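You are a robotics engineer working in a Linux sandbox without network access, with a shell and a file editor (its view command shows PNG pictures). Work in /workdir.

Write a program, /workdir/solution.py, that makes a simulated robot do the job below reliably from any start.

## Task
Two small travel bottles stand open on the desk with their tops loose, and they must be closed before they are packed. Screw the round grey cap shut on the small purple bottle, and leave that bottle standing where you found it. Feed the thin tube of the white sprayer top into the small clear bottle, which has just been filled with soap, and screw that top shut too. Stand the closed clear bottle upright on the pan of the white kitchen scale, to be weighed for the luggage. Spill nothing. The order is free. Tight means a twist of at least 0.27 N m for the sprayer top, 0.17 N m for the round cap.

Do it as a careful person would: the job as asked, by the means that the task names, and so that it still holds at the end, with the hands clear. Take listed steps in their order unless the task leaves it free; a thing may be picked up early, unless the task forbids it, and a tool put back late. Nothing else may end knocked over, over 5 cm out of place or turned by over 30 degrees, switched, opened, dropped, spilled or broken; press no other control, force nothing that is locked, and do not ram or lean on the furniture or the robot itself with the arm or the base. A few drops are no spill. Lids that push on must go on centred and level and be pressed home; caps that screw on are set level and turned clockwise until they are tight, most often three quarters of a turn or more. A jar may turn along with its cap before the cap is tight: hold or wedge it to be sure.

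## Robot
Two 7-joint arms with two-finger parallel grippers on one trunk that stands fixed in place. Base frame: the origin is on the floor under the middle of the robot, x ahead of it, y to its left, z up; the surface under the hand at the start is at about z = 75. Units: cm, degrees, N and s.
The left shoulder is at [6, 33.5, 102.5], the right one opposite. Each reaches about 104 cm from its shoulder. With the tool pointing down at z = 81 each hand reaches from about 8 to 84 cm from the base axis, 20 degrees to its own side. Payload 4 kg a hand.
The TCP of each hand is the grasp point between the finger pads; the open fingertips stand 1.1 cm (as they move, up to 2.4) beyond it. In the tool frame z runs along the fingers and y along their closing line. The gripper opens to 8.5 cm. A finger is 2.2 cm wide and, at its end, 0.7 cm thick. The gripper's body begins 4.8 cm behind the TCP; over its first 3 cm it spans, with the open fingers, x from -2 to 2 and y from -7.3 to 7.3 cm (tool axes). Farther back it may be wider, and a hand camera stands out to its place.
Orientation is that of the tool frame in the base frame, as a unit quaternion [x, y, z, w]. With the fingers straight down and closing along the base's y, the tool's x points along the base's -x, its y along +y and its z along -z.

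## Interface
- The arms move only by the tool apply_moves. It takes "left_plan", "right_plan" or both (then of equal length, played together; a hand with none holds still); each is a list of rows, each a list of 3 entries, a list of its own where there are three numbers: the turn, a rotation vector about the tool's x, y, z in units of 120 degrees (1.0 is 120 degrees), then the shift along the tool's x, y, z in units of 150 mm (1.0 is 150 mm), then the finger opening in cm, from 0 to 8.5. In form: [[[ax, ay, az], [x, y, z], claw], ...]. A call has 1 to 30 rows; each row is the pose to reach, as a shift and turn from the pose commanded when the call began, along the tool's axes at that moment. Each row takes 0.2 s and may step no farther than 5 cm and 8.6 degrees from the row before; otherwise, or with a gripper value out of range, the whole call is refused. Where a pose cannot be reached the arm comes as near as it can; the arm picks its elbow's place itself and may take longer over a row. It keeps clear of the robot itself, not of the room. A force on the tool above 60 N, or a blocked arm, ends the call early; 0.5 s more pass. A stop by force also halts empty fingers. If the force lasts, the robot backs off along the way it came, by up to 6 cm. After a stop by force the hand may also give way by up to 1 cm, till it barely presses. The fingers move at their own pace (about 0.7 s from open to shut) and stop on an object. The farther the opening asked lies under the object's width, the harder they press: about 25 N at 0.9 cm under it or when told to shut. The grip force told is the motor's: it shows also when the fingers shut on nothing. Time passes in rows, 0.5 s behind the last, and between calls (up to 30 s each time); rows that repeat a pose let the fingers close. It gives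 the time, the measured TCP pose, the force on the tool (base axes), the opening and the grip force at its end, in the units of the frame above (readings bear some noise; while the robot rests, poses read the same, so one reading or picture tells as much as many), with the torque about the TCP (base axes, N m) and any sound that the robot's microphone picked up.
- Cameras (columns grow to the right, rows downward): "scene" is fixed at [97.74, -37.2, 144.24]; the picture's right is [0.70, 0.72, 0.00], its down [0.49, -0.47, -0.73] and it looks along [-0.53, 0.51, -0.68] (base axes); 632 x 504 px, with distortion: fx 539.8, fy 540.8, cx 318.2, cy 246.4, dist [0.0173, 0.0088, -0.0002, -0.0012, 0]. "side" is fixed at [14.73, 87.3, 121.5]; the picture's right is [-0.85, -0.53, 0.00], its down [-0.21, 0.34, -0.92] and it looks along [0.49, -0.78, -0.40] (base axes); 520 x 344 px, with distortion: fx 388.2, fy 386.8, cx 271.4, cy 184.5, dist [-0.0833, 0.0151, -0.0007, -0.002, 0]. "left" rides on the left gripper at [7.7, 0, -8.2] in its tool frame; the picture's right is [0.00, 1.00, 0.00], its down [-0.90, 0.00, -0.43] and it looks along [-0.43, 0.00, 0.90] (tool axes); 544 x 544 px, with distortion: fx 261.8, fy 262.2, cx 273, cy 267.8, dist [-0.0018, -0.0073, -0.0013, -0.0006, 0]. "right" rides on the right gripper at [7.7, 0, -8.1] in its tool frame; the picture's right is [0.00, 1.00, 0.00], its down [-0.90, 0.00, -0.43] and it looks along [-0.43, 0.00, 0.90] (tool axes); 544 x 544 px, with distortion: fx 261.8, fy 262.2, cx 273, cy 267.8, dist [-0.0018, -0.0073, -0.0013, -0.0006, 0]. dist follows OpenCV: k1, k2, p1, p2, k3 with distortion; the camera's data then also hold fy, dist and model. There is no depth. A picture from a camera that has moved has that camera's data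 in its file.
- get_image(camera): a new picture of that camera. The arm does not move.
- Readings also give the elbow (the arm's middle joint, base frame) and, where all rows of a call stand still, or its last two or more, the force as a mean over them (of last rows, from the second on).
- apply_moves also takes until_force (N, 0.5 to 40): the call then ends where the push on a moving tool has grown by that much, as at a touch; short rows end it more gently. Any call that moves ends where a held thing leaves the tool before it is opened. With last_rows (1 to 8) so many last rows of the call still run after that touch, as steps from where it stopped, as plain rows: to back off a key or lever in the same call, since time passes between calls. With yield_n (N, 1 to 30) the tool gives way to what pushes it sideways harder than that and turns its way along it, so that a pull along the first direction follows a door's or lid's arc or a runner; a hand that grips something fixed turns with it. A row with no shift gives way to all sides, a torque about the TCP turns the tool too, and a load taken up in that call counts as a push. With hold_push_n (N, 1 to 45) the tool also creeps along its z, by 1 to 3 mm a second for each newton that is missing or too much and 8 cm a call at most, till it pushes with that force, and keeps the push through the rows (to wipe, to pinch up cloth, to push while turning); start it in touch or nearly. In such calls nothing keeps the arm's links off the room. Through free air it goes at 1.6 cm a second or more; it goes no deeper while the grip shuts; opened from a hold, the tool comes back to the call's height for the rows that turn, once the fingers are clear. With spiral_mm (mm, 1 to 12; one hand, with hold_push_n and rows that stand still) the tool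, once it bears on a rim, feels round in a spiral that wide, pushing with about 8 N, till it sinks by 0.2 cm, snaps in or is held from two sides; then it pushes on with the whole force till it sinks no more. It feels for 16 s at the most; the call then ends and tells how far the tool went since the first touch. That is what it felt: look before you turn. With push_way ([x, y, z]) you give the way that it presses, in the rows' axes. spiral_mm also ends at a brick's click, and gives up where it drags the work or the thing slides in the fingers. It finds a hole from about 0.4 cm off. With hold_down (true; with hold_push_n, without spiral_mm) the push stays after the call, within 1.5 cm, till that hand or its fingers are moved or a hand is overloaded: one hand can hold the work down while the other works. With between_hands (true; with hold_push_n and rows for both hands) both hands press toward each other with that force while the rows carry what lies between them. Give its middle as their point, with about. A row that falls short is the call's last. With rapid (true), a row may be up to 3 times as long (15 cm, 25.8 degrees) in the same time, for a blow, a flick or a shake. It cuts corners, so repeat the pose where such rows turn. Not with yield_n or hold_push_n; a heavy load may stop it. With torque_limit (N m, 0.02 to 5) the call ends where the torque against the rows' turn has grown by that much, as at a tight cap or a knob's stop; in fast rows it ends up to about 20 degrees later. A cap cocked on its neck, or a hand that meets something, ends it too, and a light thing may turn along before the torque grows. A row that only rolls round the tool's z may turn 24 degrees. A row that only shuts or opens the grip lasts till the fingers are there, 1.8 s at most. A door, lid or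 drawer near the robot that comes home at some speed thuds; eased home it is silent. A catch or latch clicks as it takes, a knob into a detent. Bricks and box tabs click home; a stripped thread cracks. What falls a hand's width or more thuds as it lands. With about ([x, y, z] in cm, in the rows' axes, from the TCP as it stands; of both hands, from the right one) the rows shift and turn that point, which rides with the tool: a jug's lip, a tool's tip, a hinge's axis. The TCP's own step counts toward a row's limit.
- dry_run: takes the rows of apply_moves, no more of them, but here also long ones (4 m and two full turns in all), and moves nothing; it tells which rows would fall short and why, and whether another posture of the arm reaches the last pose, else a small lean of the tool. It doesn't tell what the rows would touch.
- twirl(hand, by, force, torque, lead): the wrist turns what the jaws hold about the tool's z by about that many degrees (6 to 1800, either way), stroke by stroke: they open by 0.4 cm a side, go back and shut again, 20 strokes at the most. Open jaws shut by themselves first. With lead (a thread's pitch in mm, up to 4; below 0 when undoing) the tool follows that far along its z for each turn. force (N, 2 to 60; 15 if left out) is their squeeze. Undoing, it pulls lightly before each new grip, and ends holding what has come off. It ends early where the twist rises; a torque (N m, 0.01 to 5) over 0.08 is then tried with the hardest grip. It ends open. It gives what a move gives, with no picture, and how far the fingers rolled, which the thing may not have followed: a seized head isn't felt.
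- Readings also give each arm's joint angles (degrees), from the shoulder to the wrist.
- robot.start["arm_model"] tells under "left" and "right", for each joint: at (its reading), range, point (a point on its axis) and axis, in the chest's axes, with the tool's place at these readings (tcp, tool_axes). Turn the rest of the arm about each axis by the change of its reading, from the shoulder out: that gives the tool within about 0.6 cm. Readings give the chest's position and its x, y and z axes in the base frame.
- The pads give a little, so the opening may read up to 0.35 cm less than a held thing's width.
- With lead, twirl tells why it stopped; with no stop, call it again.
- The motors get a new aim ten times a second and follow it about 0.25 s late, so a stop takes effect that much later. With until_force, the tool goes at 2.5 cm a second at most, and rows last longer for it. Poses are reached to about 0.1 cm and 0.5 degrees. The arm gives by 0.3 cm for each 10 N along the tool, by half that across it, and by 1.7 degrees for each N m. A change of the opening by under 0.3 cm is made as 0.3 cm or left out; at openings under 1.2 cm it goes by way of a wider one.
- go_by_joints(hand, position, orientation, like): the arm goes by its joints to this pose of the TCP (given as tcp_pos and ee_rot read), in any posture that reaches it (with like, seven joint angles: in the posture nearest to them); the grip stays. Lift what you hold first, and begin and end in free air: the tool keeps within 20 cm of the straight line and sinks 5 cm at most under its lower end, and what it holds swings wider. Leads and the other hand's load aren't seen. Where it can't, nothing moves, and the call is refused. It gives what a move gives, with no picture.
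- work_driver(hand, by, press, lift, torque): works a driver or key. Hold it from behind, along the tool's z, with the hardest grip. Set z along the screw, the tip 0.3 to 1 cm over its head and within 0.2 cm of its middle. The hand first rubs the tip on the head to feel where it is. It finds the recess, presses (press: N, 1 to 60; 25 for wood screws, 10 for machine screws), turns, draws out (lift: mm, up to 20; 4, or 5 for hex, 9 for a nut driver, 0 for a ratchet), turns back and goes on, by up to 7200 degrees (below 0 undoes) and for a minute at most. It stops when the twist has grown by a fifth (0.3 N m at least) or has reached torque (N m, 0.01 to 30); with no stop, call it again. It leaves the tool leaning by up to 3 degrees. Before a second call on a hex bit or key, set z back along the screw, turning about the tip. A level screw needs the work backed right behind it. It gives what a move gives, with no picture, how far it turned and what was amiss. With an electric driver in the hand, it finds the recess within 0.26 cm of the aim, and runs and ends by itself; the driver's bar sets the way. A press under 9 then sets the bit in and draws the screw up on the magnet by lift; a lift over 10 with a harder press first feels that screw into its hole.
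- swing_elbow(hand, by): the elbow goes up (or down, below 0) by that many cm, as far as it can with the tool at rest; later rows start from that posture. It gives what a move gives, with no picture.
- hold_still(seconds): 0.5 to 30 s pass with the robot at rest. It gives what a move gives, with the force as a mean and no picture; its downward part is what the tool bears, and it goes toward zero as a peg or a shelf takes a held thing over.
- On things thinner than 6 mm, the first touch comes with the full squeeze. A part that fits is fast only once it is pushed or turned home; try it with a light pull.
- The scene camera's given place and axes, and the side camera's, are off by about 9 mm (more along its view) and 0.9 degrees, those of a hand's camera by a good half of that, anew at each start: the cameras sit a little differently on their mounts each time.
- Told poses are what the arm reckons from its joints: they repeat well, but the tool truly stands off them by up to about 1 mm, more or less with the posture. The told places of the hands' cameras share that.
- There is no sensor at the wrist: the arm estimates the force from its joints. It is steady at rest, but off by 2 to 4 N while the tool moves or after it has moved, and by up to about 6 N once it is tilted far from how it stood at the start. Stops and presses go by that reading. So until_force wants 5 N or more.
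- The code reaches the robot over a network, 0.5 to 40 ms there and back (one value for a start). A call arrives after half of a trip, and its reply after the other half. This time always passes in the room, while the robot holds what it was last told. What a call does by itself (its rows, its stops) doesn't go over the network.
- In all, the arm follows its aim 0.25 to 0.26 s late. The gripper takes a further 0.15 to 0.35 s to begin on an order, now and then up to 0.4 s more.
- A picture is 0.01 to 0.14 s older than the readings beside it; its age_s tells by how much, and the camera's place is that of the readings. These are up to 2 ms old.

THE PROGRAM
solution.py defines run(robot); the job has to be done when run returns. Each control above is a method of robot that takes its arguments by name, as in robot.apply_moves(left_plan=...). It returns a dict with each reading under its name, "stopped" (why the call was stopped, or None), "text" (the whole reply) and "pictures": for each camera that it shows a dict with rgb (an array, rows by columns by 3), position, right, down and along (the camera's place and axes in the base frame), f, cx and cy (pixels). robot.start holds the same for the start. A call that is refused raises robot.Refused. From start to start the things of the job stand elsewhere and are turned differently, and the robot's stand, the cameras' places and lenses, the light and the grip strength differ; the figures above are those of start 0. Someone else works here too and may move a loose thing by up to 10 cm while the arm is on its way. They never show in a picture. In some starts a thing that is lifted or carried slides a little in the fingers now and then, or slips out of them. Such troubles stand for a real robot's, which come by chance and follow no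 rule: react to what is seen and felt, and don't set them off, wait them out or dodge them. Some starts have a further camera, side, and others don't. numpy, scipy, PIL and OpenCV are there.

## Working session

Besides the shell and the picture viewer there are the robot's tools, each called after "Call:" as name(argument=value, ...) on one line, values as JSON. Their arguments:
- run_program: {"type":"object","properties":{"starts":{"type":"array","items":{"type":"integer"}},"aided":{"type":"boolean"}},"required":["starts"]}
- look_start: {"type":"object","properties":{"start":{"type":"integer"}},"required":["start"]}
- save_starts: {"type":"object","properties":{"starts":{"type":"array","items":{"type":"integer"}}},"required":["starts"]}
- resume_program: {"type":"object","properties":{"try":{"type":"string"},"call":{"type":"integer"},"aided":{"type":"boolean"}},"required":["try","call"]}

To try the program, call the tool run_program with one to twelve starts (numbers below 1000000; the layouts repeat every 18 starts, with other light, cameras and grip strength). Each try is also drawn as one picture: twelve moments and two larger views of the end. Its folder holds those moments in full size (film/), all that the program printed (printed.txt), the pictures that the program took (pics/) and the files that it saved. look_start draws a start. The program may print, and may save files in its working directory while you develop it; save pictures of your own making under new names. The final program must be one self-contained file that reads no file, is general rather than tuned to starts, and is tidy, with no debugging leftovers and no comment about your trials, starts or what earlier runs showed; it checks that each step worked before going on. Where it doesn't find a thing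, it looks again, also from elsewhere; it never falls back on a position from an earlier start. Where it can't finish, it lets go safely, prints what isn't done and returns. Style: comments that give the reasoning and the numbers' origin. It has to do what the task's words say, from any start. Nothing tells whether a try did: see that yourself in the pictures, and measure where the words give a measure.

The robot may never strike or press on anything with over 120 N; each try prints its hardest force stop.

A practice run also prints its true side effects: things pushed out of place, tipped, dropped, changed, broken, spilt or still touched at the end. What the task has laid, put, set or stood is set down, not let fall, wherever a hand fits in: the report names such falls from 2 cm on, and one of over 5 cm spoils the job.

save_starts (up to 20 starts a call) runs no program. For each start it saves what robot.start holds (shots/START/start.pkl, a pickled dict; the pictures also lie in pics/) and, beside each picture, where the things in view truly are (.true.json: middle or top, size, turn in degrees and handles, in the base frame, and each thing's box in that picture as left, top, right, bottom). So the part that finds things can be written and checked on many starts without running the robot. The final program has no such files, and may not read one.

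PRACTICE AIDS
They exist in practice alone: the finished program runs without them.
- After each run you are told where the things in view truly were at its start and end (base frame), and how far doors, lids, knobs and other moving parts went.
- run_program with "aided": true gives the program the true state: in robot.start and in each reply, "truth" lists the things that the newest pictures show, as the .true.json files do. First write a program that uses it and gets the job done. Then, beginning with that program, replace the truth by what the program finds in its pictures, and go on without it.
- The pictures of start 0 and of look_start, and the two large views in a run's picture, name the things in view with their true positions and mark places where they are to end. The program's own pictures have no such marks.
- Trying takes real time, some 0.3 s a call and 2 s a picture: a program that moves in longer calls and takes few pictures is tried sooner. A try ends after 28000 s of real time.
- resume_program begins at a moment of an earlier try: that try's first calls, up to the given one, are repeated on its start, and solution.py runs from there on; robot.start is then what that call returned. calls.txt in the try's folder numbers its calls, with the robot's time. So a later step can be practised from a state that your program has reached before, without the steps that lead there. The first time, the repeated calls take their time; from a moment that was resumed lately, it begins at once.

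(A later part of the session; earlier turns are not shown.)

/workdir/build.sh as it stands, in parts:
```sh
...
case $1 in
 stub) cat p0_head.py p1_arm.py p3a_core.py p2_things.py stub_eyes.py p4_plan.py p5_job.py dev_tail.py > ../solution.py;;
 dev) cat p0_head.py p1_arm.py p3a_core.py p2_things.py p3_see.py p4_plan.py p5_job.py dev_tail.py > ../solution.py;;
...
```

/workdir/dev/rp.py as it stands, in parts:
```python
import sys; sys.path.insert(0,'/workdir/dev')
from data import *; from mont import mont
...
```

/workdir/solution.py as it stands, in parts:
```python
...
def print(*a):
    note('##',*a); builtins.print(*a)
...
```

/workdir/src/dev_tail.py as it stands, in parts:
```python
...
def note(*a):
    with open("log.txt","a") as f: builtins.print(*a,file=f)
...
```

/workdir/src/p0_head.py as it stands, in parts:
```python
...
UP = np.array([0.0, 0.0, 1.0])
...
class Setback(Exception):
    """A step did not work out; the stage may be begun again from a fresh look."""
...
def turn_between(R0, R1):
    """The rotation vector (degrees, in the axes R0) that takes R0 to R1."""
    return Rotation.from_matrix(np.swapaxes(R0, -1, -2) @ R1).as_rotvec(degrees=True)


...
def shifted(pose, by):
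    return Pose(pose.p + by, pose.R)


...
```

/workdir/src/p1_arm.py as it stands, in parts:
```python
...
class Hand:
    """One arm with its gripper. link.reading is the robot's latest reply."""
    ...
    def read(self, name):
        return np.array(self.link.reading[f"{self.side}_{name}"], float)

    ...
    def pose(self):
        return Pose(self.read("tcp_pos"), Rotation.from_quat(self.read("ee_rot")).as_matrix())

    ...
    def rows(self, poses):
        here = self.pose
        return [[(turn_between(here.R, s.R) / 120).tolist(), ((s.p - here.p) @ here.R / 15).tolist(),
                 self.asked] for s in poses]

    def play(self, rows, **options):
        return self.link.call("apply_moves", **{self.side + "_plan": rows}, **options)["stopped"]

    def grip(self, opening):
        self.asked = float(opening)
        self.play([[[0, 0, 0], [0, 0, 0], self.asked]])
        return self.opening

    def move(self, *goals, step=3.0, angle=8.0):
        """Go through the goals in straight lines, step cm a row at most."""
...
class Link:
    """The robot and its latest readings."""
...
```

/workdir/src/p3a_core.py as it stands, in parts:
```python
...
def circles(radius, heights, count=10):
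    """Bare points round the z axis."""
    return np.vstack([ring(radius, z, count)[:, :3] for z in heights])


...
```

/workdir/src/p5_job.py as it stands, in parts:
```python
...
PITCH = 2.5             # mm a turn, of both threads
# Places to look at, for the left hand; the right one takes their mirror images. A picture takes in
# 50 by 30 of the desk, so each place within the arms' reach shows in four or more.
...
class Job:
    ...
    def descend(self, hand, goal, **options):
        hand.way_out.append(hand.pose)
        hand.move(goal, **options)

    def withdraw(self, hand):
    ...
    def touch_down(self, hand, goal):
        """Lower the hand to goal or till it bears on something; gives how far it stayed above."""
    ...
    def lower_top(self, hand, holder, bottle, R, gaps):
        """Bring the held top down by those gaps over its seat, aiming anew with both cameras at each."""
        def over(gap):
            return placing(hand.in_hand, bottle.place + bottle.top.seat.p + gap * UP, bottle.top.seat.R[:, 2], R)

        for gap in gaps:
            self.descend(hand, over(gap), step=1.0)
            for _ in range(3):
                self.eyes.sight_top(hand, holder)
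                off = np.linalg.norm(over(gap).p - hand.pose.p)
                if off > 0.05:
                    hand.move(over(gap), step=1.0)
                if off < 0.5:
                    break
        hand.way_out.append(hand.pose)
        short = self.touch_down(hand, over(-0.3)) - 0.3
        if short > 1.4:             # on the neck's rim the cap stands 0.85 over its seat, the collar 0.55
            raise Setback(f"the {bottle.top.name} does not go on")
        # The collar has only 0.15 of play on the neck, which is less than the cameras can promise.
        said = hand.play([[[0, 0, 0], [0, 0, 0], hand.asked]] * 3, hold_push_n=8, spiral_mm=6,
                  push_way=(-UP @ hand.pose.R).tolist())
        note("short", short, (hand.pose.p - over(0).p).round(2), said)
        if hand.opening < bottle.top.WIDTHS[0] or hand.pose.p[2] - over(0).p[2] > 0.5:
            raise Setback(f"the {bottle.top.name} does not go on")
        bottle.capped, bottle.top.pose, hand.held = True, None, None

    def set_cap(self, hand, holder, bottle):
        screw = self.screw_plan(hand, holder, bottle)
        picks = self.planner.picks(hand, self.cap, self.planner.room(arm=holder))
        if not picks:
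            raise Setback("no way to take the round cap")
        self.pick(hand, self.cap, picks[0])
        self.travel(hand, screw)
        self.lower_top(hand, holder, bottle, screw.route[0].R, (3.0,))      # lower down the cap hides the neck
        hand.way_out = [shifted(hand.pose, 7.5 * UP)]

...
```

Call:
run_program(starts=[33,34,37,41,42,47], aided=true)

```text
start 33: the program ran to its end; ended at 556 s after 250 calls; force stops 0; side effects: none; picture: runs/023_start33/film.png
truly, at the start (base frame, cm): cooling lotion bottle middle [66.6, 2.3, 78.7], turned -90.0 degrees; travel spray bottle middle [86.6, -11.3, 78.9], turned -173.0 degrees; kitchen scale pan top [64.8, 13.7, 76.8], turned -90.0 degrees; kitchen scale tare button middle [54.4, 8.2, 76.9], slid to -0.0 (shut 0.0, open 0.2); kitchen scale middle [63.0, 13.7, 75.9], turned -90.0 degrees; round cap middle [57.0, -12.0, 76.5], turned -90.0 degrees; clear sprayer hood middle [71.5, -7.1, 76.1], turned -24.0 degrees; sprayer button middle [71.5, -7.2, 76.1], slid to -0.0 (shut 0.0, open 0.4); sprayer top middle [74.1, -3.3, 76.6], turned -24.0 degrees
truly, at the end (base frame, cm): cooling lotion bottle middle [66.5, 2.3, 78.7], turned -98.0 degrees; travel spray bottle middle [64.7, 13.7, 80.7], turned -152.0 degrees; kitchen scale pan top [64.8, 13.7, 76.8], turned -90.0 degrees; clear sprayer hood middle [64.7, 13.7, 86.1], turned -32.0 degrees; sprayer button middle [64.7, 13.7, 86.3], slid to -0.0 (shut 0.0, open 0.4); sprayer top middle [64.7, 13.7, 81.6], turned -32.0 degrees; kitchen scale tare button middle [54.4, 8.2, 76.9], slid to -0.0 (shut 0.0, open 0.2); kitchen scale middle [63.0, 13.7, 75.9], turned -90.0 degrees; round cap middle [66.5, 2.3,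 82.9], turned 43.0 degrees; right desk drawer middle [64.0, -5.3, 64.9], slid to 0.0 (shut 0.0, open 35.0); crumpled tissue middle [87.2, 26.9, 75.7], its own corners [[80.5, 28.2, 76.0], [85.8, 20.4, 75.8], [93.8, 24.9, 75.6], [90.3, 33.6, 75.5]], 74% lying open
truly, parts that move: kitchen scale tare button slides from 0 (shut) to 2 (open) mm: -0 at the start, -0 to -0 on the way, -0 at the end; sprayer button slides from 0 (shut) to 4 (open) mm: -0 at the start, -0 to -0 on the way, -0 at the end; right desk drawer slides from 0 (shut) to 350 (open) mm: 0 at the start, 0 to 0 on the way, 0 at the end; left desk drawer slides from 0 (shut) to 350 (open) mm: 0 at the start, 0 to 0 on the way, 0 at the end; laptop lid turns from 0 (shut) to 135 (open) degrees: -0 at the start, -0 to -0 on the way, -0 at the end; hand soap pump slides from 0 (shut) to 13 (open) mm: -0 at the start, -0 to -0 on the way, -0 at the end
Trouble in closing the clear bottle: the right hand fell short of its goal

start 34: the program ran to its end; ended at 641 s after 300 calls; force stops 0; side effects: none; picture: runs/023_start34/film.png
truly, at the start (base frame, cm): cooling lotion bottle middle [41.9, 24.3, 78.7], turned 98.0 degrees; travel spray bottle middle [70.1, 7.5, 78.9], turned -62.0 degrees; kitchen scale pan top [59.8, 39.2, 76.8], turned -90.0 degrees; round cap middle [52.0, -12.0, 76.5], turned -90.0 degrees; kitchen scale tare button middle [49.4, 33.7, 76.9], slid to -0.0 (shut 0.0, open 0.2); kitchen scale middle [58.0, 39.2, 75.9], turned -90.0 degrees; clear sprayer hood middle [66.5, -7.1, 76.1], turned -24.0 degrees; sprayer button middle [66.5, -7.2, 76.1], slid to -0.0 (shut 0.0, open 0.4); sprayer top middle [69.1, -3.3, 76.6], turned -24.0 degrees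; right desk drawer middle [59.0, -5.3, 64.9], slid to 0.0 (shut 0.0, open 35.0)
truly, at the end (base frame, cm): cooling lotion bottle middle [41.8, 24.1, 78.7], turned 87.0 degrees; travel spray bottle middle [59.8, 38.8, 80.7], turned 2.0 degrees; kitchen scale pan top [59.8, 39.2, 76.8], turned -90.0 degrees; clear sprayer hood middle [59.8, 38.8, 86.1], turned 23.0 degrees; sprayer button middle [59.8, 38.8, 86.3], slid to -0.0 (shut 0.0, open 0.4); sprayer top middle [59.8, 38.8, 81.6], turned 23.0 degrees; kitchen scale tare button middle [49.4, 33.7, 76.9], slid to -0.0 (shut 0.0, open 0.2); kitchen scale middle [58.0, 39.2, 75.9], turned -90.0 degrees; round cap middle [41.8, 24.1, 82.9], turned 69.0 degrees; tissue middle [80.8, 47.9, 75.4], its own corners [[76.0, 57.9, 75.0], [72.9, 39.3, 75.4], [78.8, 46.2, 76.1], [89.7, 55.4, 75.1]], 85% lying open; crumpled tissue middle [82.2, 26.9, 75.7], its own corners [[75.5, 28.2, 76.0], [80.8, 20.4, 75.8], [88.8, 24.9, 75.6], [85.3, 33.6, 75.5]], 74% lying open; pocket tissue pack middle [76.8, 65.2, 76.1], turned 10.0 degrees; hair tie middle [88.5, 36.5, 75.2]
truly, parts that move: kitchen scale tare button slides from 0 (shut) to 2 (open) mm: -0 at the start, -0 to -0 on the way, -0 at the end; sprayer button slides from 0 (shut) to 4 (open) mm: -0 at the start, -0 to -0 on the way, -0 at the end; right desk drawer slides from 0 (shut) to 350 (open) mm: 0 at the start, 0 to 0 on the way, 0 at the end; hand soap pump slides from 0 (shut) to 13 (open) mm: -0 at the start, -0 to -0 on the way, -0 at the end; left desk drawer slides from 0 (shut) to 350 (open) mm: 0 at the start, 0 to 0 on the way, 0 at the end; laptop lid turns from 0 (shut) to 135 (open) degrees: -0 at the start, -0 to -0 on the way, -0 at the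 end
Trouble in closing the purple bottle where it was found: no free way for the right arm
Trouble in closing the clear bottle: the right hand fell short of its goal

start 37: the program ran to its end; ended at 549 s after 247 calls; force stops 0; side effects: none; picture: runs/023_start37/film.png
truly, at the start (base frame, cm): cooling lotion bottle middle [68.8, 9.7, 78.7], turned 44.0 degrees; travel spray bottle middle [86.1, -8.6, 78.9], turned -11.0 degrees; kitchen scale pan top [64.8, 36.8, 76.8], turned -90.0 degrees; round cap middle [57.0, -7.0, 76.5], turned -90.0 degrees; kitchen scale tare button middle [54.4, 31.3, 76.9], slid to -0.0 (shut 0.0, open 0.2); clear sprayer hood middle [71.5, -2.1, 76.1], turned -24.0 degrees; sprayer button middle [71.5, -2.2, 76.1], slid to -0.0 (shut 0.0, open 0.4); sprayer top middle [74.1, 1.7, 76.6], turned -24.0 degrees; kitchen scale middle [63.0, 36.8, 75.9], turned -90.0 degrees
truly, at the end (base frame, cm): cooling lotion bottle middle [68.5, 9.8, 78.7], turned 35.0 degrees; travel spray bottle middle [64.6, 36.6, 80.7], turned 33.0 degrees; kitchen scale pan top [64.8, 36.8, 76.8], turned -90.0 degrees; clear sprayer hood middle [64.6, 36.6, 86.1], turned -4.0 degrees; sprayer button middle [64.6, 36.6, 86.3], slid to -0.0 (shut 0.0, open 0.4); sprayer top middle [64.6, 36.6, 81.6], turned -4.0 degrees; kitchen scale tare button middle [54.4, 31.3, 76.9], slid to -0.0 (shut 0.0, open 0.2); kitchen scale middle [63.0, 36.8, 75.9], turned -90.0 degrees; round cap middle [68.5, 9.8, 82.9], turned 6.0 degrees; crumpled tissue middle [87.2, 31.9, 75.7], its own corners [[80.5, 33.2, 76.0], [85.8, 25.4, 75.8], [93.8, 29.9, 75.6], [90.3, 38.6, 75.5]], 74% lying open; left desk drawer middle [64.0, 64.6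, 64.9], slid to 0.0 (shut 0.0, open 35.0); tissue middle [85.8, 52.9, 75.4], its own corners [[81.0, 62.9, 75.0], [77.9, 44.3, 75.4], [83.8, 51.2, 76.1], [94.7, 60.4, 75.1]], 85% lying open; hair tie middle [93.5, 41.5, 75.2]
truly, parts that move: kitchen scale tare button slides from 0 (shut) to 2 (open) mm: -0 at the start, -0 to -0 on the way, -0 at the end; sprayer button slides from 0 (shut) to 4 (open) mm: -0 at the start, -0 to -0 on the way, -0 at the end; right desk drawer slides from 0 (shut) to 350 (open) mm: 0 at the start, 0 to 0 on the way, 0 at the end; hand soap pump slides from 0 (shut) to 13 (open) mm: -0 at the start, -0 to -0 on the way, -0 at the end; left desk drawer slides from 0 (shut) to 350 (open) mm: 0 at the start, 0 to 0 on the way, 0 at the end
Trouble in closing the clear bottle: the right hand fell short of its goal

start 41: the program ran to its end; ended at 452 s after 196 calls; force stops 0; side effects: none; picture: runs/023_start41/film.png
truly, at the start (base frame, cm): cooling lotion bottle middle [44.5, -17.6, 78.7], turned 137.0 degrees; travel spray bottle middle [77.5, -29.3, 78.9], turned 139.0 degrees; kitchen scale pan top [59.8, 5.1, 76.8], turned -90.0 degrees; kitchen scale tare button middle [49.4, -0.4, 76.9], slid to -0.0 (shut 0.0, open 0.2); kitchen scale middle [58.0, 5.1, 75.9], turned -90.0 degrees; round cap middle [52.0, -17.0, 76.5], turned -90.0 degrees; sprayer top middle [69.1, -8.3, 76.6], turned -24.0 degrees; sprayer button middle [66.5, -12.2, 76.1], slid to -0.0 (shut 0.0, open 0.4); clear sprayer hood middle [66.5, -12.1, 76.1], turned -24.0 degrees
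truly, at the end (base frame, cm): cooling lotion bottle middle [44.6, -17.5, 78.7], turned 132.0 degrees; travel spray bottle middle [59.9, 5.2, 80.7], turned 88.0 degrees; kitchen scale pan top [59.8, 5.1, 76.8], turned -90.0 degrees; kitchen scale tare button middle [49.4, -0.4, 76.9], slid to -0.0 (shut 0.0, open 0.2); clear sprayer hood middle [59.9, 5.2, 86.1], turned -70.0 degrees; sprayer button middle [59.9, 5.2, 86.3], slid to -0.0 (shut 0.0, open 0.4); sprayer top middle [59.9, 5.2, 81.6], turned -70.0 degrees; kitchen scale middle [58.0, 5.1, 75.9], turned -90.0 degrees; round cap middle [44.6, -17.5, 82.9], turned -104.0 degrees; right desk drawer middle [59.0, -10.3, 64.9], slid to 0.0 (shut 0.0, open 35.0); crumpled tissue middle [82.2, 21.9, 75.7], its own corners [[75.5, 23.2, 76.0], [80.8, 15.4, 75.8], [88.8, 19.9, 75.6], [85.3, 28.6, 75.5]], 74% lying open
truly, parts that move: kitchen scale tare button slides from 0 (shut) to 2 (open) mm: -0 at the start, -0 to -0 on the way, -0 at the end; sprayer button slides from 0 (shut) to 4 (open) mm: -0 at the start, -0 to -0 on the way, -0 at the end; left desk drawer slides from 0 (shut) to 350 (open) mm: 0 at the start, 0 to 0 on the way, 0 at the end; laptop lid turns from 0 (shut) to 135 (open) degrees: -0 at the start, -0 to -0 on the way, -0 at the end; right desk drawer slides from 0 (shut) to 350 (open) mm: 0 at the start, 0 to 0 on the way, 0 at the end; hand soap pump slides from 0 (shut) to 13 (open) mm: -0 at the start, -0 to -0 on the way, -0 at the end

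start 42: the program ran to its end; ended at 550 s after 249 calls; force stops 0; side effects: none; picture: runs/023_start42/film.png
truly, at the start (base frame, cm): cooling lotion bottle middle [68.0, 5.6, 78.7], turned -70.0 degrees; travel spray bottle middle [76.5, -15.9, 78.9], turned 142.0 degrees; kitchen scale pan top [64.8, 40.9, 76.8], turned -90.0 degrees; round cap middle [57.0, -12.0, 76.5], turned -90.0 degrees; kitchen scale tare button middle [54.4, 35.4, 76.9], slid to -0.0 (shut 0.0, open 0.2); kitchen scale middle [63.0, 40.9, 75.9], turned -90.0 degrees; clear sprayer hood middle [71.5, -7.1, 76.1], turned -24.0 degrees; sprayer button middle [71.5, -7.2, 76.1], slid to -0.0 (shut 0.0, open 0.4); sprayer top middle [74.1, -3.3, 76.6], turned -24.0 degrees; right desk drawer middle [64.0, -5.3, 64.9], slid to 0.0 (shut 0.0, open 35.0)
truly, at the end (base frame, cm): cooling lotion bottle middle [67.9, 5.6, 78.7], turned -76.0 degrees; travel spray bottle middle [64.7, 40.8, 80.7], turned 148.0 degrees; kitchen scale pan top [64.8, 40.9, 76.8], turned -90.0 degrees; clear sprayer hood middle [64.7, 40.8, 86.3], turned 4.0 degrees; sprayer button middle [64.7, 40.8, 86.3], slid to -0.0 (shut 0.0, open 0.4); sprayer top middle [64.7, 40.8, 81.6], turned -43.0 degrees; kitchen scale tare button middle [54.4, 35.4, 76.9], slid to -0.0 (shut 0.0, open 0.2); kitchen scale middle [63.0, 40.9, 75.9], turned -90.0 degrees; left desk drawer middle [64.0, 59.6, 64.9], slid to 0.0 (shut 0.0, open 35.0); tissue middle [85.8, 47.9, 75.4], its own corners [[81.0, 57.9, 75.0], [77.9, 39.3, 75.4], [83.8, 46.2, 76.1], [94.7, 55.4, 75.1]], 85% lying open; round cap middle [67.9, 5.6, 82.9], turned -5.0 degrees; crumpled tissue middle [87.2, 26.9, 75.7], its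 own corners [[80.5, 28.2, 76.0], [85.8, 20.4, 75.8], [93.8, 24.9, 75.6], [90.3, 33.6, 75.5]], 74% lying open; pocket tissue pack middle [81.8, 65.2, 76.1], turned 10.0 degrees; hair tie crimp middle [93.3, 38.0, 75.2], turned 135.0 degrees; hair tie middle [93.5, 36.5, 75.2]
truly, parts that move: kitchen scale tare button slides from 0 (shut) to 2 (open) mm: -0 at the start, -0 to -0 on the way, -0 at the end; sprayer button slides from 0 (shut) to 4 (open) mm: -0 at the start, -0 to -0 on the way, -0 at the end; right desk drawer slides from 0 (shut) to 350 (open) mm: 0 at the start, 0 to 0 on the way, 0 at the end; left desk drawer slides from 0 (shut) to 350 (open) mm: 0 at the start, 0 to 0 on the way, 0 at the end; laptop lid turns from 0 (shut) to 135 (open) degrees: -0 at the start, -0 to -0 on the way, -0 at the end; hand soap pump slides from 0 (shut) to 13 (open) mm: -0 at the start, -0 to -0 on the way, -0 at the end
Trouble in closing the clear bottle: the right hand fell short of its goal

start 47: the program ran to its end; ended at 482 s after 220 calls; force stops 0; side effects: none; picture: runs/023_start47/film.png
truly, at the start (base frame, cm): cooling lotion bottle middle [63.2, -29.3, 78.7], turned 14.0 degrees; travel spray bottle middle [80.6, 18.8, 78.9], turned 91.0 degrees; kitchen scale pan top [64.8, 10.1, 76.8], turned -90.0 degrees; kitchen scale tare button middle [54.4, 4.6, 76.9], slid to -0.0 (shut 0.0, open 0.2); round cap middle [57.0, -7.0, 76.5], turned -90.0 degrees; kitchen scale middle [63.0, 10.1, 75.9], turned -90.0 degrees
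truly, at the end (base frame, cm): cooling lotion bottle middle [63.1, -29.1, 78.7], turned 5.0 degrees; travel spray bottle middle [64.7, 10.1, 80.7], turned 90.0 degrees; kitchen scale pan top [64.8, 10.1, 76.8], turned -90.0 degrees; kitchen scale tare button middle [54.4, 4.6, 76.9], slid to -0.0 (shut 0.0, open 0.2); clear sprayer hood middle [64.7, 10.1, 86.1], turned -13.0 degrees; sprayer button middle [64.7, 10.1, 86.3], slid to -0.0 (shut 0.0, open 0.4); sprayer top middle [64.7, 10.1, 81.6], turned -13.0 degrees; kitchen scale middle [63.0, 10.1, 75.9], turned -90.0 degrees; round cap middle [63.1, -29.1, 82.9], turned 171.0 degrees; right desk drawer middle [64.0, -0.3, 64.9], slid to 0.0 (shut 0.0, open 35.0)
truly, parts that move: kitchen scale tare button slides from 0 (shut) to 2 (open) mm: -0 at the start, -0 to -0 on the way, -0 at the end; sprayer button slides from 0 (shut) to 4 (open) mm: -0 at the start, -0 to -0 on the way, -0 at the end; right desk drawer slides from 0 (shut) to 350 (open) mm: 0 at the start, 0 to 0 on the way, 0 at the end; hand soap pump slides from 0 (shut) to 13 (open) mm: -0 at the start, -0 to -0 on the way, -0 at the end; laptop lid turns from 0 (shut) to 135 (open) degrees: -0 at the start, -0 to -0 on the way, -0 at the end
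```

```bash
cd /workdir; for s in 33 34 37 41 42 47; do echo "== $s"; grep -E "^(top|short|check_top|stood|carried|floor|##|   WATCH)" runs/023_start$s/log.txt | cut -c1-125 | sed 's/stopped in row 3 (right hand)//'; done | head -120
```

```text
== 33
stood 0.67 err [-0.13  0.04]
top 0.78 [-0.02 -0.15 -0.33] [0.04 0.02 1.  ] err [-0.06  0.05 -0.19] tip [0.18 0.2 ]
short -0.08728281282782574 [ 0.02  0.53 -0.09] None
check_top 0.88 [ 0.02 -0.14 -0.3 ] 2.9
stood 0.65 err [-0.01  0.05]
carried 0.56 [0.08 0.   0.18] [-0.02  0.    1.  ]
floor -0.09511256033638915
stood 0.37 err [0.04 0.  ]
top 0.65 [-0.16  0.   -0.13] [-0.   -0.05 -1.  ] err [0.05 0.21 0.14] tip [0.03 0.15]
top 0.75 [-0.01 -0.05 -0.04] [ 0.01 -0.01 -1.  ] err [0.02 0.08 0.18] tip [0.05 0.04]
short 0.1616648711696314 [ 0.34 -0.26  0.13] None
## Trouble in closing the clear bottle: the right hand fell short of its goal
stood 0.46 err [ 0.05 -0.08]
check_top 0.64 [-0.   -0.    0.03] 0.5
   WATCH clear sprayer hood in None [55.7 -8.  84.8] -> [55.6 -8.1 84.4] tilt 0 yaw -58.0
check_top 0.59 [-0.02 -0.09 -0.25] 1.0
   WATCH clear sprayer hood in None [55.6 -8.1 84.4] -> [64.6 13.7 87.1] tilt 0 yaw -33.0
carried 0.35 [-0.01  0.   -0.13] [0. 0. 1.]
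floor 0.05933780009583245
   WATCH clear sprayer hood in None [64.6 13.7 87.1] -> [64.7 13.7 86.1] tilt 0 yaw -32.0
== 34
## Trouble in closing the purple bottle where it was found: no free way for the right arm
stood 0.82 err [-0.09 -0.11]
top 0.59 [-0.17 -0.07  0.14] [-0.01 -0.05  1.  ] err [-0.01 -0.07 -0.1 ] tip [-0.07 -0.38]
short -0.12537998373868503 [ 0.28 -0.69 -0.15] None
check_top 0.52 [-0.    0.   -0.33] 1.7
stood 0.62 err [-0.03  0.08]
carried 0.67 [0.  0.  0.2] [-0.01  0.    1.  ]
floor -0.1578702468459312
stood 0.46 err [0.14 0.03]
top 0.80 [ 0.09 -0.14  0.05] [ 0.02  0.01 -1.  ] err [-0.07 -0.01 -0.04] tip [ 0.09 -0.07]
top 0.86 [-0.07  0.17  0.02] [-0. -0. -1.] err [-0.19  0.02  0.01] tip [-0.01 -0.  ]
short 0.016382500148904466 [0.49 0.07 0.01] None
## Trouble in closing the clear bottle: the right hand fell short of its goal
stood 0.58 err [0.09 0.03]
check_top 0.72 [0.   0.06 0.  ] 0.4
   WATCH clear sprayer hood in None [55.8  0.  84.8] -> [55.7 -0.1 84.4] tilt 0 yaw -52.0
check_top 0.67 [ 0.    0.02 -0.3 ] 0.1
   WATCH clear sprayer hood in None [55.7 -0.1 84.4] -> [59.7 38.7 87.2] tilt 1 yaw 23.0
carried 0.38 [ 0.02  0.   -0.1 ] [-0.   -0.01  1.  ]
floor 0.08688825747408657
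   WATCH clear sprayer hood in None [59.7 38.7 87.2] -> [59.8 38.8 86.1] tilt 0 yaw 23.0
== 37
stood 0.64 err [-0.18  0.06]
top 0.84 [ 0.04 -0.16 -0.26] [0.01 0.   1.  ] err [0.03 0.1  0.04] tip [0.07 0.12]
short -0.06009257036973564 [-0.1   0.59 -0.04] None
check_top 1.06 [-0.01 -0.01 -0.27] 0.4
stood 0.62 err [-0.07  0.1 ]
carried 0.58 [ 0.08 -0.    0.05] [-0.01  0.    1.  ]
floor -0.0796426810087354
stood 0.40 err [ 0.04 -0.01]
top 0.73 [ 0.   -0.17 -0.06] [-0.01 -0.01 -1.  ] err [0.08 0.   0.21] tip [ 0.06 -0.09]
top 0.83 [-0.01  0.01  0.03] [ 0.01 -0.   -1.  ] err [0.03 0.06 0.17] tip [ 0.02 -0.08]
short 0.15737001872721806 [ 0.26 -0.49  0.15] None
## Trouble in closing the clear bottle: the right hand fell short of its goal
stood 0.52 err [ 0.05 -0.02]
check_top 0.71 [ 0.    0.03 -0.06] 0.4
   WATCH clear sprayer hood in None [59.9  0.  84.8] -> [59.9  0.  84.4] tilt 1 yaw -54.0
check_top 0.70 [-0.   -0.04 -0.37] 1.2
   WATCH clear sprayer hood in None [59.9  0.  84.4] -> [64.7 36.6 87.2] tilt 1 yaw -4.0
carried 0.27 [-0.1   0.   -0.06] [0.01 0.01 1.  ]
floor -0.04082984816973578
   WATCH clear sprayer hood in None [64.7 36.6 87.2] -> [64.6 36.6 86.1] tilt 0 yaw -4.0
== 41
stood 0.84 err [-0.03 -0.22]
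top 0.92 [-0.04  0.08  0.02] [-0.   -0.01  1.  ] err [ 0.    0.   -0.05] tip [ 0.   -0.06]
short 0.010456539816399879 [0.55 0.28 0.04] None
check_top 0.74 [-0.05 -0.01 -0.17] 0.3
stood 0.74 err [-0.24 -0.47]
carried 0.70 [-0.03  0.    0.29] [-0.01  0.01  1.  ]
floor -0.250736767145213
stood 0.48 err [ 0.19 -0.16]
top 0.77 [-0.05 -0.02  0.03] [ 0.    0.02 -1.  ] err [ 0.07 -0.02  0.06] tip [-0.04  0.1 ]
top 0.83 [0.01 0.04 0.06] [ 0. -0. -1.] err [-0.05  0.05 -0.07] tip [-0.15  0.16]
short -0.11987706824483552 [ 0.09 -0.18 -0.11] None
check_top 0.65 [-0.03 -0.06  0.13] 0.0
   WATCH clear sprayer hood in None [ 56.  -11.6  84.8] -> [ 56.  -11.6  84.4] tilt 0 yaw -45.0
check_top 0.64 [-0.03 -0.06 -0.38] 0.5
   WATCH clear sprayer hood in None [ 56.  -11.6  84.4] -> [59.8  5.4 87.1] tilt 0 yaw -70.0
carried 0.46 [-0.06 -0.   -0.08] [0.01 0.   1.  ]
floor -0.0022971673008242988
   WATCH clear sprayer hood in None [59.8  5.4 87.1] -> [59.9  5.2 86.1] tilt 0 yaw -70.0
== 42
stood 0.67 err [-0.19  0.12]
top 0.76 [-0.43 -0.1  -0.03] [ 0.01 -0.    1.  ] err [-0.07 -0.01  0.08] tip [ 0.02 -0.04]
short -0.007261879025111273 [-0.18  0.6   0.01] None
check_top 0.95 [-0.01 -0.01 -0.26] 0.9
stood 0.53 err [-0.1   0.08]
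carried 0.67 [-0.   -0.    0.22] [-0.01  0.01  1.  ]
floor -0.1834128298980886
stood 0.39 err [ 0.14 -0.14]
top 0.65 [ 0.05 -0.11  0.13] [-0.  0. -1.] err [ 0.02  0.19 -0.07] tip [-0.06  0.13]
top 0.78 [-0.02  0.02  0.02] [ 0.   -0.01 -1.  ] err [-0.02  0.22 -0.1 ] tip [-0.05  0.12]
short -0.09710729907750987 [ 0.49  0.22 -0.11] None
## Trouble in closing the clear bottle: the right hand fell short of its goal
stood 0.35 err [0.17 0.03]
check_top 0.51 [ 0.02  0.09 -0.01] 0.6
   WATCH clear sprayer hood in None [59.9 -3.8 84.9] -> [59.8 -3.9 84.5] tilt 0 yaw -47.0
check_top 0.43 [ 0.01  0.08 -0.08] 0.1
   WATCH travel spray bottle in left [0.75 0.08 0.6 ] -> [ 0.49 -0.01  0.29] tilt 1 yaw 148.0
   WATCH clear sprayer hood in None [59.8 -3.9 84.5] -> [64.4 40.6 87.1] tilt 1 yaw 4.0
carried 0.18 [-0.37 -0.   -0.33] [0.01 0.   1.  ]
floor -0.04228659417844938
   WATCH clear sprayer hood in None [64.4 40.6 87.1] -> [64.7 40.8 86.3] tilt 0 yaw 4.0
== 47
stood 0.71 err [ 0.02 -0.07]
top 0.72 [-0.04  0.09  0.08] [0.   0.02 1.  ] err [-0.01  0.04 -0.11] tip [0.01 0.16]
short -0.09936847233726381 [ 0.61  0.15 -0.08] None
check_top 0.89 [-0.13 -0.16 -0.37] 0.1
   WATCH round cap in None [ 63.4 -29.3  83. ] -> [ 63.1 -29.1  82.9] tilt 0 yaw 171.0
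   WATCH clear sprayer hood in None [71.5 -2.1 76.1] -> [ 66.2 -11.9  76.1] tilt 97 yaw -81.0
stood 0.60 err [ 0.08 -0.05]
carried 0.59 [0.01 0.   0.1 ] [-0.02 -0.    1.  ]
floor -0.07643446662700626
stood 0.41 err [0.15 0.02]
top 0.83 [ 0.17  0.06 -0.12] [-0.    0.01 -1.  ] err [-0.09 -0.15 -0.05] tip [ 0.02 -0.02]
top 0.81 [-0.04 -0.12 -0.  ] [-0.02 -0.01 -1.  ] err [-0.01 -0.08 -0.09] tip [-0.05 -0.06]
short -0.06153548604357012 [ 0.26 -0.21 -0.09] None
check_top 0.37 [ 0.02 -0.06 -0.03] 0.7
```

```bash
cd /workdir; grep -B7 -A6 "^## Trouble" runs/023_start42/log.txt | cut -c1-220
```

```text
133 t295 ap r n30 p[59.6 -5.7 85.2] q[  2  48  -3 101 -81  48 -41] o2.44/32 F[ 0  2 -2]  
134 t297 ap r n9 p[59.6 -5.6 83.8] q[  2  50  -3 101 -82  47 -40] o2.44/32 F[-3  1  3]  
135 t298 ap r n2 p[59.6 -5.6 83.7] q[  2  50  -3 101 -83  47 -39] o2.44/32 F[-2  2  5]  
136 t315 ap r n3 p[60.1 -5.5 83.7] q[  2  50  -4  99 -81  48 -40] o2.44/31 F[-9  4  6]  the right tool went since the first touch: [0.48, 0.13, -0.02]
short -0.09710729907750987 [ 0.49  0.22 -0.11] None
137 t317 ap r n1 p[59.8 -5.5 83.8] q[  2  50  -4 100 -82  47 -40] o3.52/0 F[ 0  0 -1]  
138 t319 ap r n5 p[60.1 -8.7 90.8] q[  0  42  -1  99 -73  52 -50] o3.52/0 F[ 2  0 -1]  heard: pop
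## Trouble in closing the clear bottle: the right hand fell short of its goal
139 t320 ap l n1 p[59.6 -3.3 78.4] q[ 14  63  -3 111  46 -62  -2] o6.64/0 F[4 2 3]  
140 t322 ap l n5 p[57.1  0.7 90.2] q[  9  45  -3 120  54 -57 -12] o6.64/0 F[4 2 3]  
141 t323 ap l n1 p[57.2  0.8 90.1] q[  9  45  -3 120  54 -57 -12] o8.52/0 F[4 2 3]  
142 t328 go r n0 p[ 44.  -46.9  97. ] q[-23   7   4 118 -16  38  39] o3.52/0 F[-1  2 -3]  
143 t330 go l n0 p[60.6  8.7 92.6] q[ -2  34 -17 120  46 -29 -13] o8.52/0 F[4 0 0]  
144 t332 go l n0 p[57.9 16.9 95.2] q[-13  23 -30 120  35  -2 -14] o8.52/0 F[1 0 2]  
```

```bash
cd /workdir; grep -H "heard" runs/01[4-9]*/log.txt runs/023*/log.txt | cut -c6-170 | head -20; for s in 33 37 41 47; do echo == $s; grep -A3 "^short" runs/023_start$s/log.txt | tail -4| cut -c1-200; done; grep -A3 "^short" runs/019_start28/log.txt | tail -4 | cut -c1-200;  grep -B1 "^short" runs/023_start41/log.txt | cut -c1-250
```

```text
015_start14/log.txt:200 t297 ap r n1 p[ 68.3 -17.7  90.7] q[ 13  57   1  40  -3  88 -26] o6.59/0 F[0 2 0]  heard: thud
015_start14/log.txt:226 t334 go r n0 p[ 67.2  -4.3 101.2] q[  8  36   2  86 -69  50 -12] o0.00/24 F[-1  0  0] stopped (right hand): the held thing left the tool; the
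019_start29/log.txt:138 t234 ap r n7 p[ 61.1 -13.8  86.2] q[ -2  64   1  55 -45  91 -51] o1.92/40 F[ 2 -2  3]  heard: pop
023_start42/log.txt:138 t319 ap r n5 p[60.1 -8.7 90.8] q[  0  42  -1  99 -73  52 -50] o3.52/0 F[ 2  0 -1]  heard: pop
== 33
short 0.1616648711696314 [ 0.34 -0.26  0.13] None
143 t334 ap r n1 p[55.5 -9.8 83.6] q[ -5  49  -4 109 -85  51 -28] o3.53/0 F[ 1  0 -1]  
144 t336 ap r n5 p[ 55.3 -13.3  91.4] q[ -7  38  -2 110 -76  56 -41] o3.53/0 F[ 0  1 -2]  
## Trouble in closing the clear bottle: the right hand fell short of its goal
== 37
short 0.15737001872721806 [ 0.26 -0.49  0.15] None
139 t324 ap r n1 p[59.6 -1.7 84. ] q[  5  50  -5 100 -87  45 -38] o3.53/0 F[2 0 0]  
140 t326 ap r n5 p[59.5 -5.7 90.8] q[  3  41  -2 102 -78  48 -49] o3.53/0 F[-1 -1 -1]  
## Trouble in closing the clear bottle: the right hand fell short of its goal
== 41
short -0.11987706824483552 [ 0.09 -0.18 -0.11] None
140 t320 ap r n1 p[ 56.6 -13.3  83.7] q[ -5  58  -2  77 -48  75 -44] o3.53/0 F[1 4 1]  
141 t322 ap r n5 p[ 57.6 -16.4  90.7] q[ -7  52   0  74 -46  83 -49] o3.53/0 F[0 2 0]  
142 t323 ap r n1 p[ 57.6 -16.5  90.6] q[ -7  52  -1  74 -46  83 -49] o5.42/0 F[ 1  2 -1]  
== 47
short -0.06153548604357012 [ 0.26 -0.21 -0.09] None
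158 t341 ap r n1 p[56.9 -5.4 83.8] q[ -2  72 -20  52 -33  88 -53] o3.55/0 F[-1  1  0]  
159 t342 ap r n6 p[58.9 -8.4 92.1] q[ -4  67 -20  47 -34  97 -59] o3.55/0 F[-4  1 -1]  
160 t344 ap r n1 p[59.  -8.4 92.2] q[ -5  67 -20  46 -34  97 -59] o5.42/0 F[-2  1  0]  
short -0.05694211542198957
138 t227 ap r n1 p[ 52.6 -13.7  83.9] q[ -4  56  -1  81 -45  77 -37] o3.57/0 F[0 1 2]  
139 t229 ap r n5 p[ 53.7 -16.1  90.9] q[ -5  51   0  76 -43  86 -42] o3.57/0 F[0 1 1]  
140 t230 ap r n1 p[ 53.7 -16.1  90.9] q[ -5  51   0  76 -43  86 -42] o5.45/0 F[0 1 1]  
64 t140 ap r n3 p[ 45.1 -17.5  85.5] q[ 23  30   2 107  -1  44 -61] o3.01/30 F[-7  0 10]  the right tool went since the first touch: [0.52, 0.23, 0.02]
short 0.010456539816399879 [0.55 0.28 0.04] None
--
139 t318 ap r n3 p[ 56.7 -13.4  83.7] q[ -5  58  -2  78 -49  75 -44] o2.39/30 F[-2  8  8]  the right tool went since the first touch: [0.09, -0.18, 0.0]
short -0.11987706824483552 [ 0.09 -0.18 -0.11] None
```

```bash
cd /workdir; grep -n "^13[4-9] \|^140 " runs/023_start37/log.txt | cut -c1-200; awk '{if(p&&$2-p>12)print prev" -> "$0; p=$2; prev=$0}' runs/023_start37/calls.txt | head; cat > dev/x_sp.py <<'E'

def run(robot):
    link=Link(robot); hand=Hand(link,'right'); hand.asked=0.0
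    P0=hand.pose
    def show(t): print(t,(hand.pose.p-P0.p).round(2),turn_between(P0.R,hand.pose.R).round(1),hand.read('wrist_force').round(),'%.0f'%link.reading['t'],(link.reading['stopped'] or '')[:90])
    hand.play([[[0,0,0],[0,0,0],0.0]]*3,hold_push_n=8,spiral_mm=4,push_way=(-UP@hand.pose.R).tolist()); show('spiral')
    hand.play([[[0,0,0],[0,0,0],0.0]]*2); show('still')
    hand.play([[[0,0,0],(0.05*UP@hand.pose.R/15).tolist(),0.0]]*2); show('tiny')
    hand.play(hand.rows([P0]*2)); show('back')
    hand.grip(3.5); show('open')
    hand.play(hand.rows([shifted(hand.pose,UP)]*2)); show('up 1')
    hand.play(hand.rows([shifted(hand.pose,2*UP-2*hand.pose.R[:,2])]*2)); show('away'); print(2*UP-2*hand.pose.R[:,2])
E
cd src; cat p0_head.py p1_arm.py ../dev/x_sp.py > ../solution.py
```

```text
134:134 t296 ap r n1 p[59.5 -1.4 91. ] q[  8  42  -2  99 -79  47 -51] o2.39/30 F[ 1 -1  0]  
135:135 t302 ap r n30 p[59.5 -1.4 85.1] q[  6  48  -4 100 -85  45 -41] o2.39/29 F[ 1 -1  0]  
136:136 t304 ap r n9 p[59.5 -1.4 84. ] q[  6  50  -4 100 -87  44 -39] o2.39/29 F[ 0  1 -4] stopped in row 7 (right hand): the force on the tool changed by as much as was asked; the commanded pose now 
137:137 t305 ap r n3 p[59.6 -1.4 83.9] q[  6  50  -4 100 -87  44 -38] o2.39/30 F[ 0 -1  4]  
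138:138 t322 ap r n3 p[59.8 -1.9 83.9] q[  5  51  -5 100 -87  45 -38] o2.39/30 F[-4  7  7]  the right tool went since the first touch: [0.21, -0.52, -0.02]
140:139 t324 ap r n1 p[59.6 -1.7 84. ] q[  5  50  -5 100 -87  45 -38] o3.53/0 F[2 0 0]  
141:140 t326 ap r n5 p[59.5 -5.7 90.8] q[  3  41  -2 102 -78  48 -49] o3.53/0 F[-1 -1 -1]  
32 53.3 s get_image -> 33 78.9 s apply_moves
60 112.3 s apply_moves -> 61 129.0 s apply_moves
79 186.6 s apply_moves -> 80 199.5 s twirl
81 199.5 s get_image -> 82 211.8 s twirl
145 305.4 s apply_moves -> 146 322.1 s apply_moves
185 379.9 s get_image -> 186 395.8 s apply_moves
222 479.6 s apply_moves -> 223 495.7 s twirl
225 497.0 s apply_moves -> 226 509.1 s twirl
227 509.1 s get_image -> 228 521.5 s twirl
```

Call:
resume_program(try="023_start37", call=145)

```text
start 37: the program ran to its end; ended at 328 s after 7 calls; force stops 0; side effects: travel is still touched; picture: runs/024_start37/film.png
truly, at the start (base frame, cm): cooling lotion bottle middle [68.8, 9.7, 78.7], turned 44.0 degrees; travel spray bottle middle [86.1, -8.6, 78.9], turned -11.0 degrees; kitchen scale pan top [64.8, 36.8, 76.8], turned -90.0 degrees; round cap middle [57.0, -7.0, 76.5], turned -90.0 degrees; kitchen scale tare button middle [54.4, 31.3, 76.9], slid to -0.0 (shut 0.0, open 0.2); clear sprayer hood middle [71.5, -2.1, 76.1], turned -24.0 degrees; sprayer button middle [71.5, -2.2, 76.1], slid to -0.0 (shut 0.0, open 0.4); sprayer top middle [74.1, 1.7, 76.6], turned -24.0 degrees; kitchen scale middle [63.0, 36.8, 75.9], turned -90.0 degrees
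truly, at the end (base frame, cm): cooling lotion bottle middle [68.5, 9.8, 78.7], turned 35.0 degrees; travel spray bottle middle [60.0, -0.1, 78.9], turned -12.0 degrees; kitchen scale pan top [64.8, 36.8, 76.8], turned -90.0 degrees; clear sprayer hood middle [59.9, -0.1, 84.8], turned 131.0 degrees; sprayer top middle [59.9, -0.1, 80.2], turned 131.0 degrees; sprayer button middle [59.9, -0.1, 84.9], slid to -0.0 (shut 0.0, open 0.4); round cap middle [68.5, 9.8, 82.9], turned 6.0 degrees; right desk drawer middle [64.0, -0.3, 64.9], slid to 0.0 (shut 0.0, open 35.0); kitchen scale tare button middle [54.4, 31.3, 76.9], slid to -0.0 (shut 0.0, open 0.2); kitchen scale middle [63.0, 36.8, 75.9], turned -90.0 degrees; saline bottle middle [97.6, -6.5, 78.7], turned -90.0 degrees; pointed cap middle [97.6, -6.5, 84.1], turned -90.0 degrees; crumpled tissue middle [87.2, 31.9, 75.7], its own corners [[80.5, 33.2, 76.0], [85.8, 25.4, 75.8], [93.8, 29.9, 75.6], [90.3, 38.6, 75.5]], 74% lying open; leather pouch middle [100.3, 9.8, 78.9]; hand soap pump middle [97.6, -18.6, 93.7], slid to -0.0 (shut 0.0, open 1.3); hand soap bottle collar middle [98.4, -19.3, 83.6], turned -132.0 degrees
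truly, parts that move: kitchen scale tare button slides from 0 (shut) to 2 (open) mm: -0 at the start, -0 to -0 on the way, -0 at the end; sprayer button slides from 0 (shut) to 4 (open) mm: -0 at the start, -0 to -0 on the way, -0 at the end; right desk drawer slides from 0 (shut) to 350 (open) mm: 0 at the start, 0 to 0 on the way, 0 at the end; hand soap pump slides from 0 (shut) to 13 (open) mm: -0 at the start, -0 to -0 on the way, -0 at the end; left desk drawer slides from 0 (shut) to 350 (open) mm: 0 at the start, 0 to 0 on the way, 0 at the end
spiral [-0.05 -0.03 -0.01] [ 0.9 -0.2  0.9] [ 1. -0.  7.] 322 
still [-0.05 -0.03 -0.01] [ 0.9 -0.2  0.9] [ 1. -1.  6.] 323 
tiny [-0.08 -0.04 -0.03] [ 0.3 -0.2  0.2] [1. 1. 6.] 324 
back [-0.06 -0.02 -0.03] [-0.2 -0.2  0. ] [-1.  1.  6.] 325 
open [-0.06 -0.01 -0.01] [-0.2 -0.2  0. ] [-0.  2. -1.] 326 
up 1 [-0.1  -0.09  0.42] [-0.2  0.3  0.1] [-0.  1. -2.] 327 
away [-0.52 -1.65  3.68] [-0.2  0.3  0.4] [ 1. -0. -1.] 328 
[-0.40234981 -1.54418502  3.20565636]
```

```bash
cd /workdir; cat > dev/ed.py <<'E'
def sub(f,*pairs):
    f='/workdir/src/'+f; s=open(f).read()
    for a,b in pairs:
        assert s.count(a)==1,(f,a,s.count(a))
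        s=s.replace(a,b)
    open(f,'w').write(s)
def cut(f,a,b,new):
    f='/workdir/src/'+f; s=open(f).read(); assert s.count(a)==1,(a,s.count(a)); i=s.index(a); j=s.index(b,i+1) if b else len(s)
    open(f,'w').write(s[:i]+new+s[j:])
E
python - <<'E'
import sys; sys.path.insert(0,'/workdir/dev')
from ed import *
cut('p5_job.py','''        hand.way_out.append(hand.pose)
        short = self.touch_down(hand, over(-0.3)) - 0.3''','''        bottle.capped, bottle.top.pose, hand.held = True''','''        hand.way_out.append(hand.pose)
        self.feel_for_seat(hand, over(0.0))
''')
sub('p5_job.py',('''    def set_cap(self''','''    def feel_for_seat(self, hand, seat):
        """Lower the top onto the neck. If it stays on the rim, try again a little to the sides."""
        rim = -np.inf
        for k, aside in enumerate(PROBES):
            if k:
                hand.move(shifted(hand.pose, 0.9 * UP), shifted(hand.pose, 0.9 * UP + aside - PROBES[k - 1]), step=0.5)
            height = self.touch_down(hand, shifted(seat, aside - 0.4 * UP)) - 0.4
            note("short", aside.round(2), "%.2f" % height)
            # On the rim the cap stands 0.85 over its seat and the collar 0.55; heights are seen to 0.2.
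            if height > 1.5 or hand.opening < hand.held.WIDTHS[0]:
                break
            if height < max(0.27, rim - 0.35):
                return
            rim = max(rim, height)
        raise Setback(f"the {hand.held.name} does not go on")

    def set_cap(self'''),
('''# Places to look at''','''# Where to feel for a top's seat: the collar has only 0.15 of play on the neck.
PROBES = np.vstack([circles(0.0, [0], 1), circles(0.2, [0], 6), circles(0.0, [0], 1), circles(0.4, [0], 12)])
# Places to look at'''))
E
grep -B12 "^stood 0.74" runs/023_start41/log.txt | cut -c1-150; grep -B9 -m1 "^## Trouble" runs/023_start34/log.txt | cut -c1-150;  grep -h "^confirm" runs/023*/log.txt | awk '{k=$2; v=$4; if(!(k in m)||v<m[k])m[k]=v; n[k]++} END{for(k in m)print k,m[k],n[k]}'; grep -h ^search runs/023_start{33,42}/log.txt | tail -8
```

```text
81 t218 ap r n1 p[ 44.  -46.9  97. ] q[-23   7   4 118 -16  38  38] o6.63/0 F[1 0 1]  
82 t220 go l n0 p[63.7 15.7 91.1] q[  8  32  -1 121  34 -28   5] o6.63/0 F[1 0 0]  
83 t223 go l n0 p[58.1 41.6 93.3] q[ -9  20   0 120  12   5  19] o6.63/0 F[ 1 -1  0]  
84 t225 go l n0 p[44.1 47.  97.1] q[-26   7   1 118 -15  38  37] o6.63/0 F[ 1 -1  0]  
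85 t227 go r n0 p[ 64.8 -37.5  95.6] q[ -6  23   0 111 -36   7  37] o6.63/0 F[0 0 0]  
86 t230 go r n0 p[ 73.  -28.5  90. ] q[ 15  39   2 104 -65 -22  44] o6.63/0 F[1 0 2]  
confirm clear bottle 0.90 [ 0.06 -0.01  0.  ] err [-0.08 -0.38]
88 t231 ap r n3 p[ 73.7 -28.7  84.7] q[ 12  46  -2 104 -55 -28  34] o6.63/0 F[ 0 -2  1]  
confirm clear bottle 0.88 [-0.04 -0.07  0.  ] err [-0.12 -0.45]
90 t232 ap r n3 p[ 76.6 -29.5  79.6] q[  8  54  -4  98 -50 -29  31] o6.63/0 F[0 0 2]  
confirm clear bottle 0.87 [-0.05 -0.01  0.  ] err [-0.17 -0.46]
92 t234 ap r n1 p[ 76.6 -29.6  79.7] q[  9  54  -4  98 -50 -29  31] o2.85/30 F[0 1 2]  
stood 0.74 err [-0.24 -0.47]
REFUSED it found no way there; nothing moved [36. 25. 90.] [  79.   67.  -22.   61.   84.   94. -130.]
37 t83 go r n0 p[ 40.8  17.  110. ] q[  72   44  -20   63   71   97 -116] o6.63/0 F[2 2 0]  
REFUSED it found no way there; nothing moved [36. 25. 90.] [  79.   67.  -22.   61.   84.   94. -130.]
38 t85 go r n0 p[ 42.2  18.  112.2] q[  74   46  -20   72   88   99 -143] o6.63/0 F[ 2  2 -1]  
REFUSED it found no way there; nothing moved [36. 25. 90.] [  79.   67.  -22.   61.   84.   94. -130.]
39 t87 go r n0 p[ 43.6   6.6 108.2] q[  70   49  -16   74   78  110 -139] o6.63/0 F[ 4  5 -1]  
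REFUSED it found no way there; nothing moved [36. 25. 90.] [  79.   67.  -22.   61.   84.   94. -130.]
40 t88 go r n0 p[ 48.3  11.1 111.6] q[  66   41  -17   74   80   93 -126] o6.63/0 F[1 2 0]  
REFUSED it found no way there; nothing moved [36. 25. 90.] [  79.   67.  -22.   61.   84.   94. -130.]
## Trouble in closing the purple bottle where it was found: no free way for the right arm
sprayer 0.76 22
round 0.85 18
purple 0.82 18
clear 0.46 66
kitchen 1.14 6
search kitchen scale [54.37 35.42  0.85] [1.29 1.28 1.18] err [-0.03  0.02]
search purple bottle [67.96  5.57  0.  ] [1.2  1.19 1.19] err [-0.04 -0.03]
search clear bottle [ 76.6 -16.    0. ] [0.85 0.84 0.51] err [ 0.1 -0.1]
search sprayer top [72.63 -5.58 56.36] [0.86 0.66 0.65] err [ 0.07 -0.03] 1
search round cap [ 57.03 -11.95   0.  ] [1.29 1.29 1.29] err [0.03 0.05]
search kitchen scale [54.34 35.42  0.13] [1.32 1.31 1.25] err [-0.06  0.02]
search purple bottle [67.82  5.66  0.  ] [0.99 0.99 0.99] err [-0.08  0.06]
search clear bottle [59.89 -3.93  0.  ] [0.7  0.49 0.46] err [-0.01 -0.13]
```

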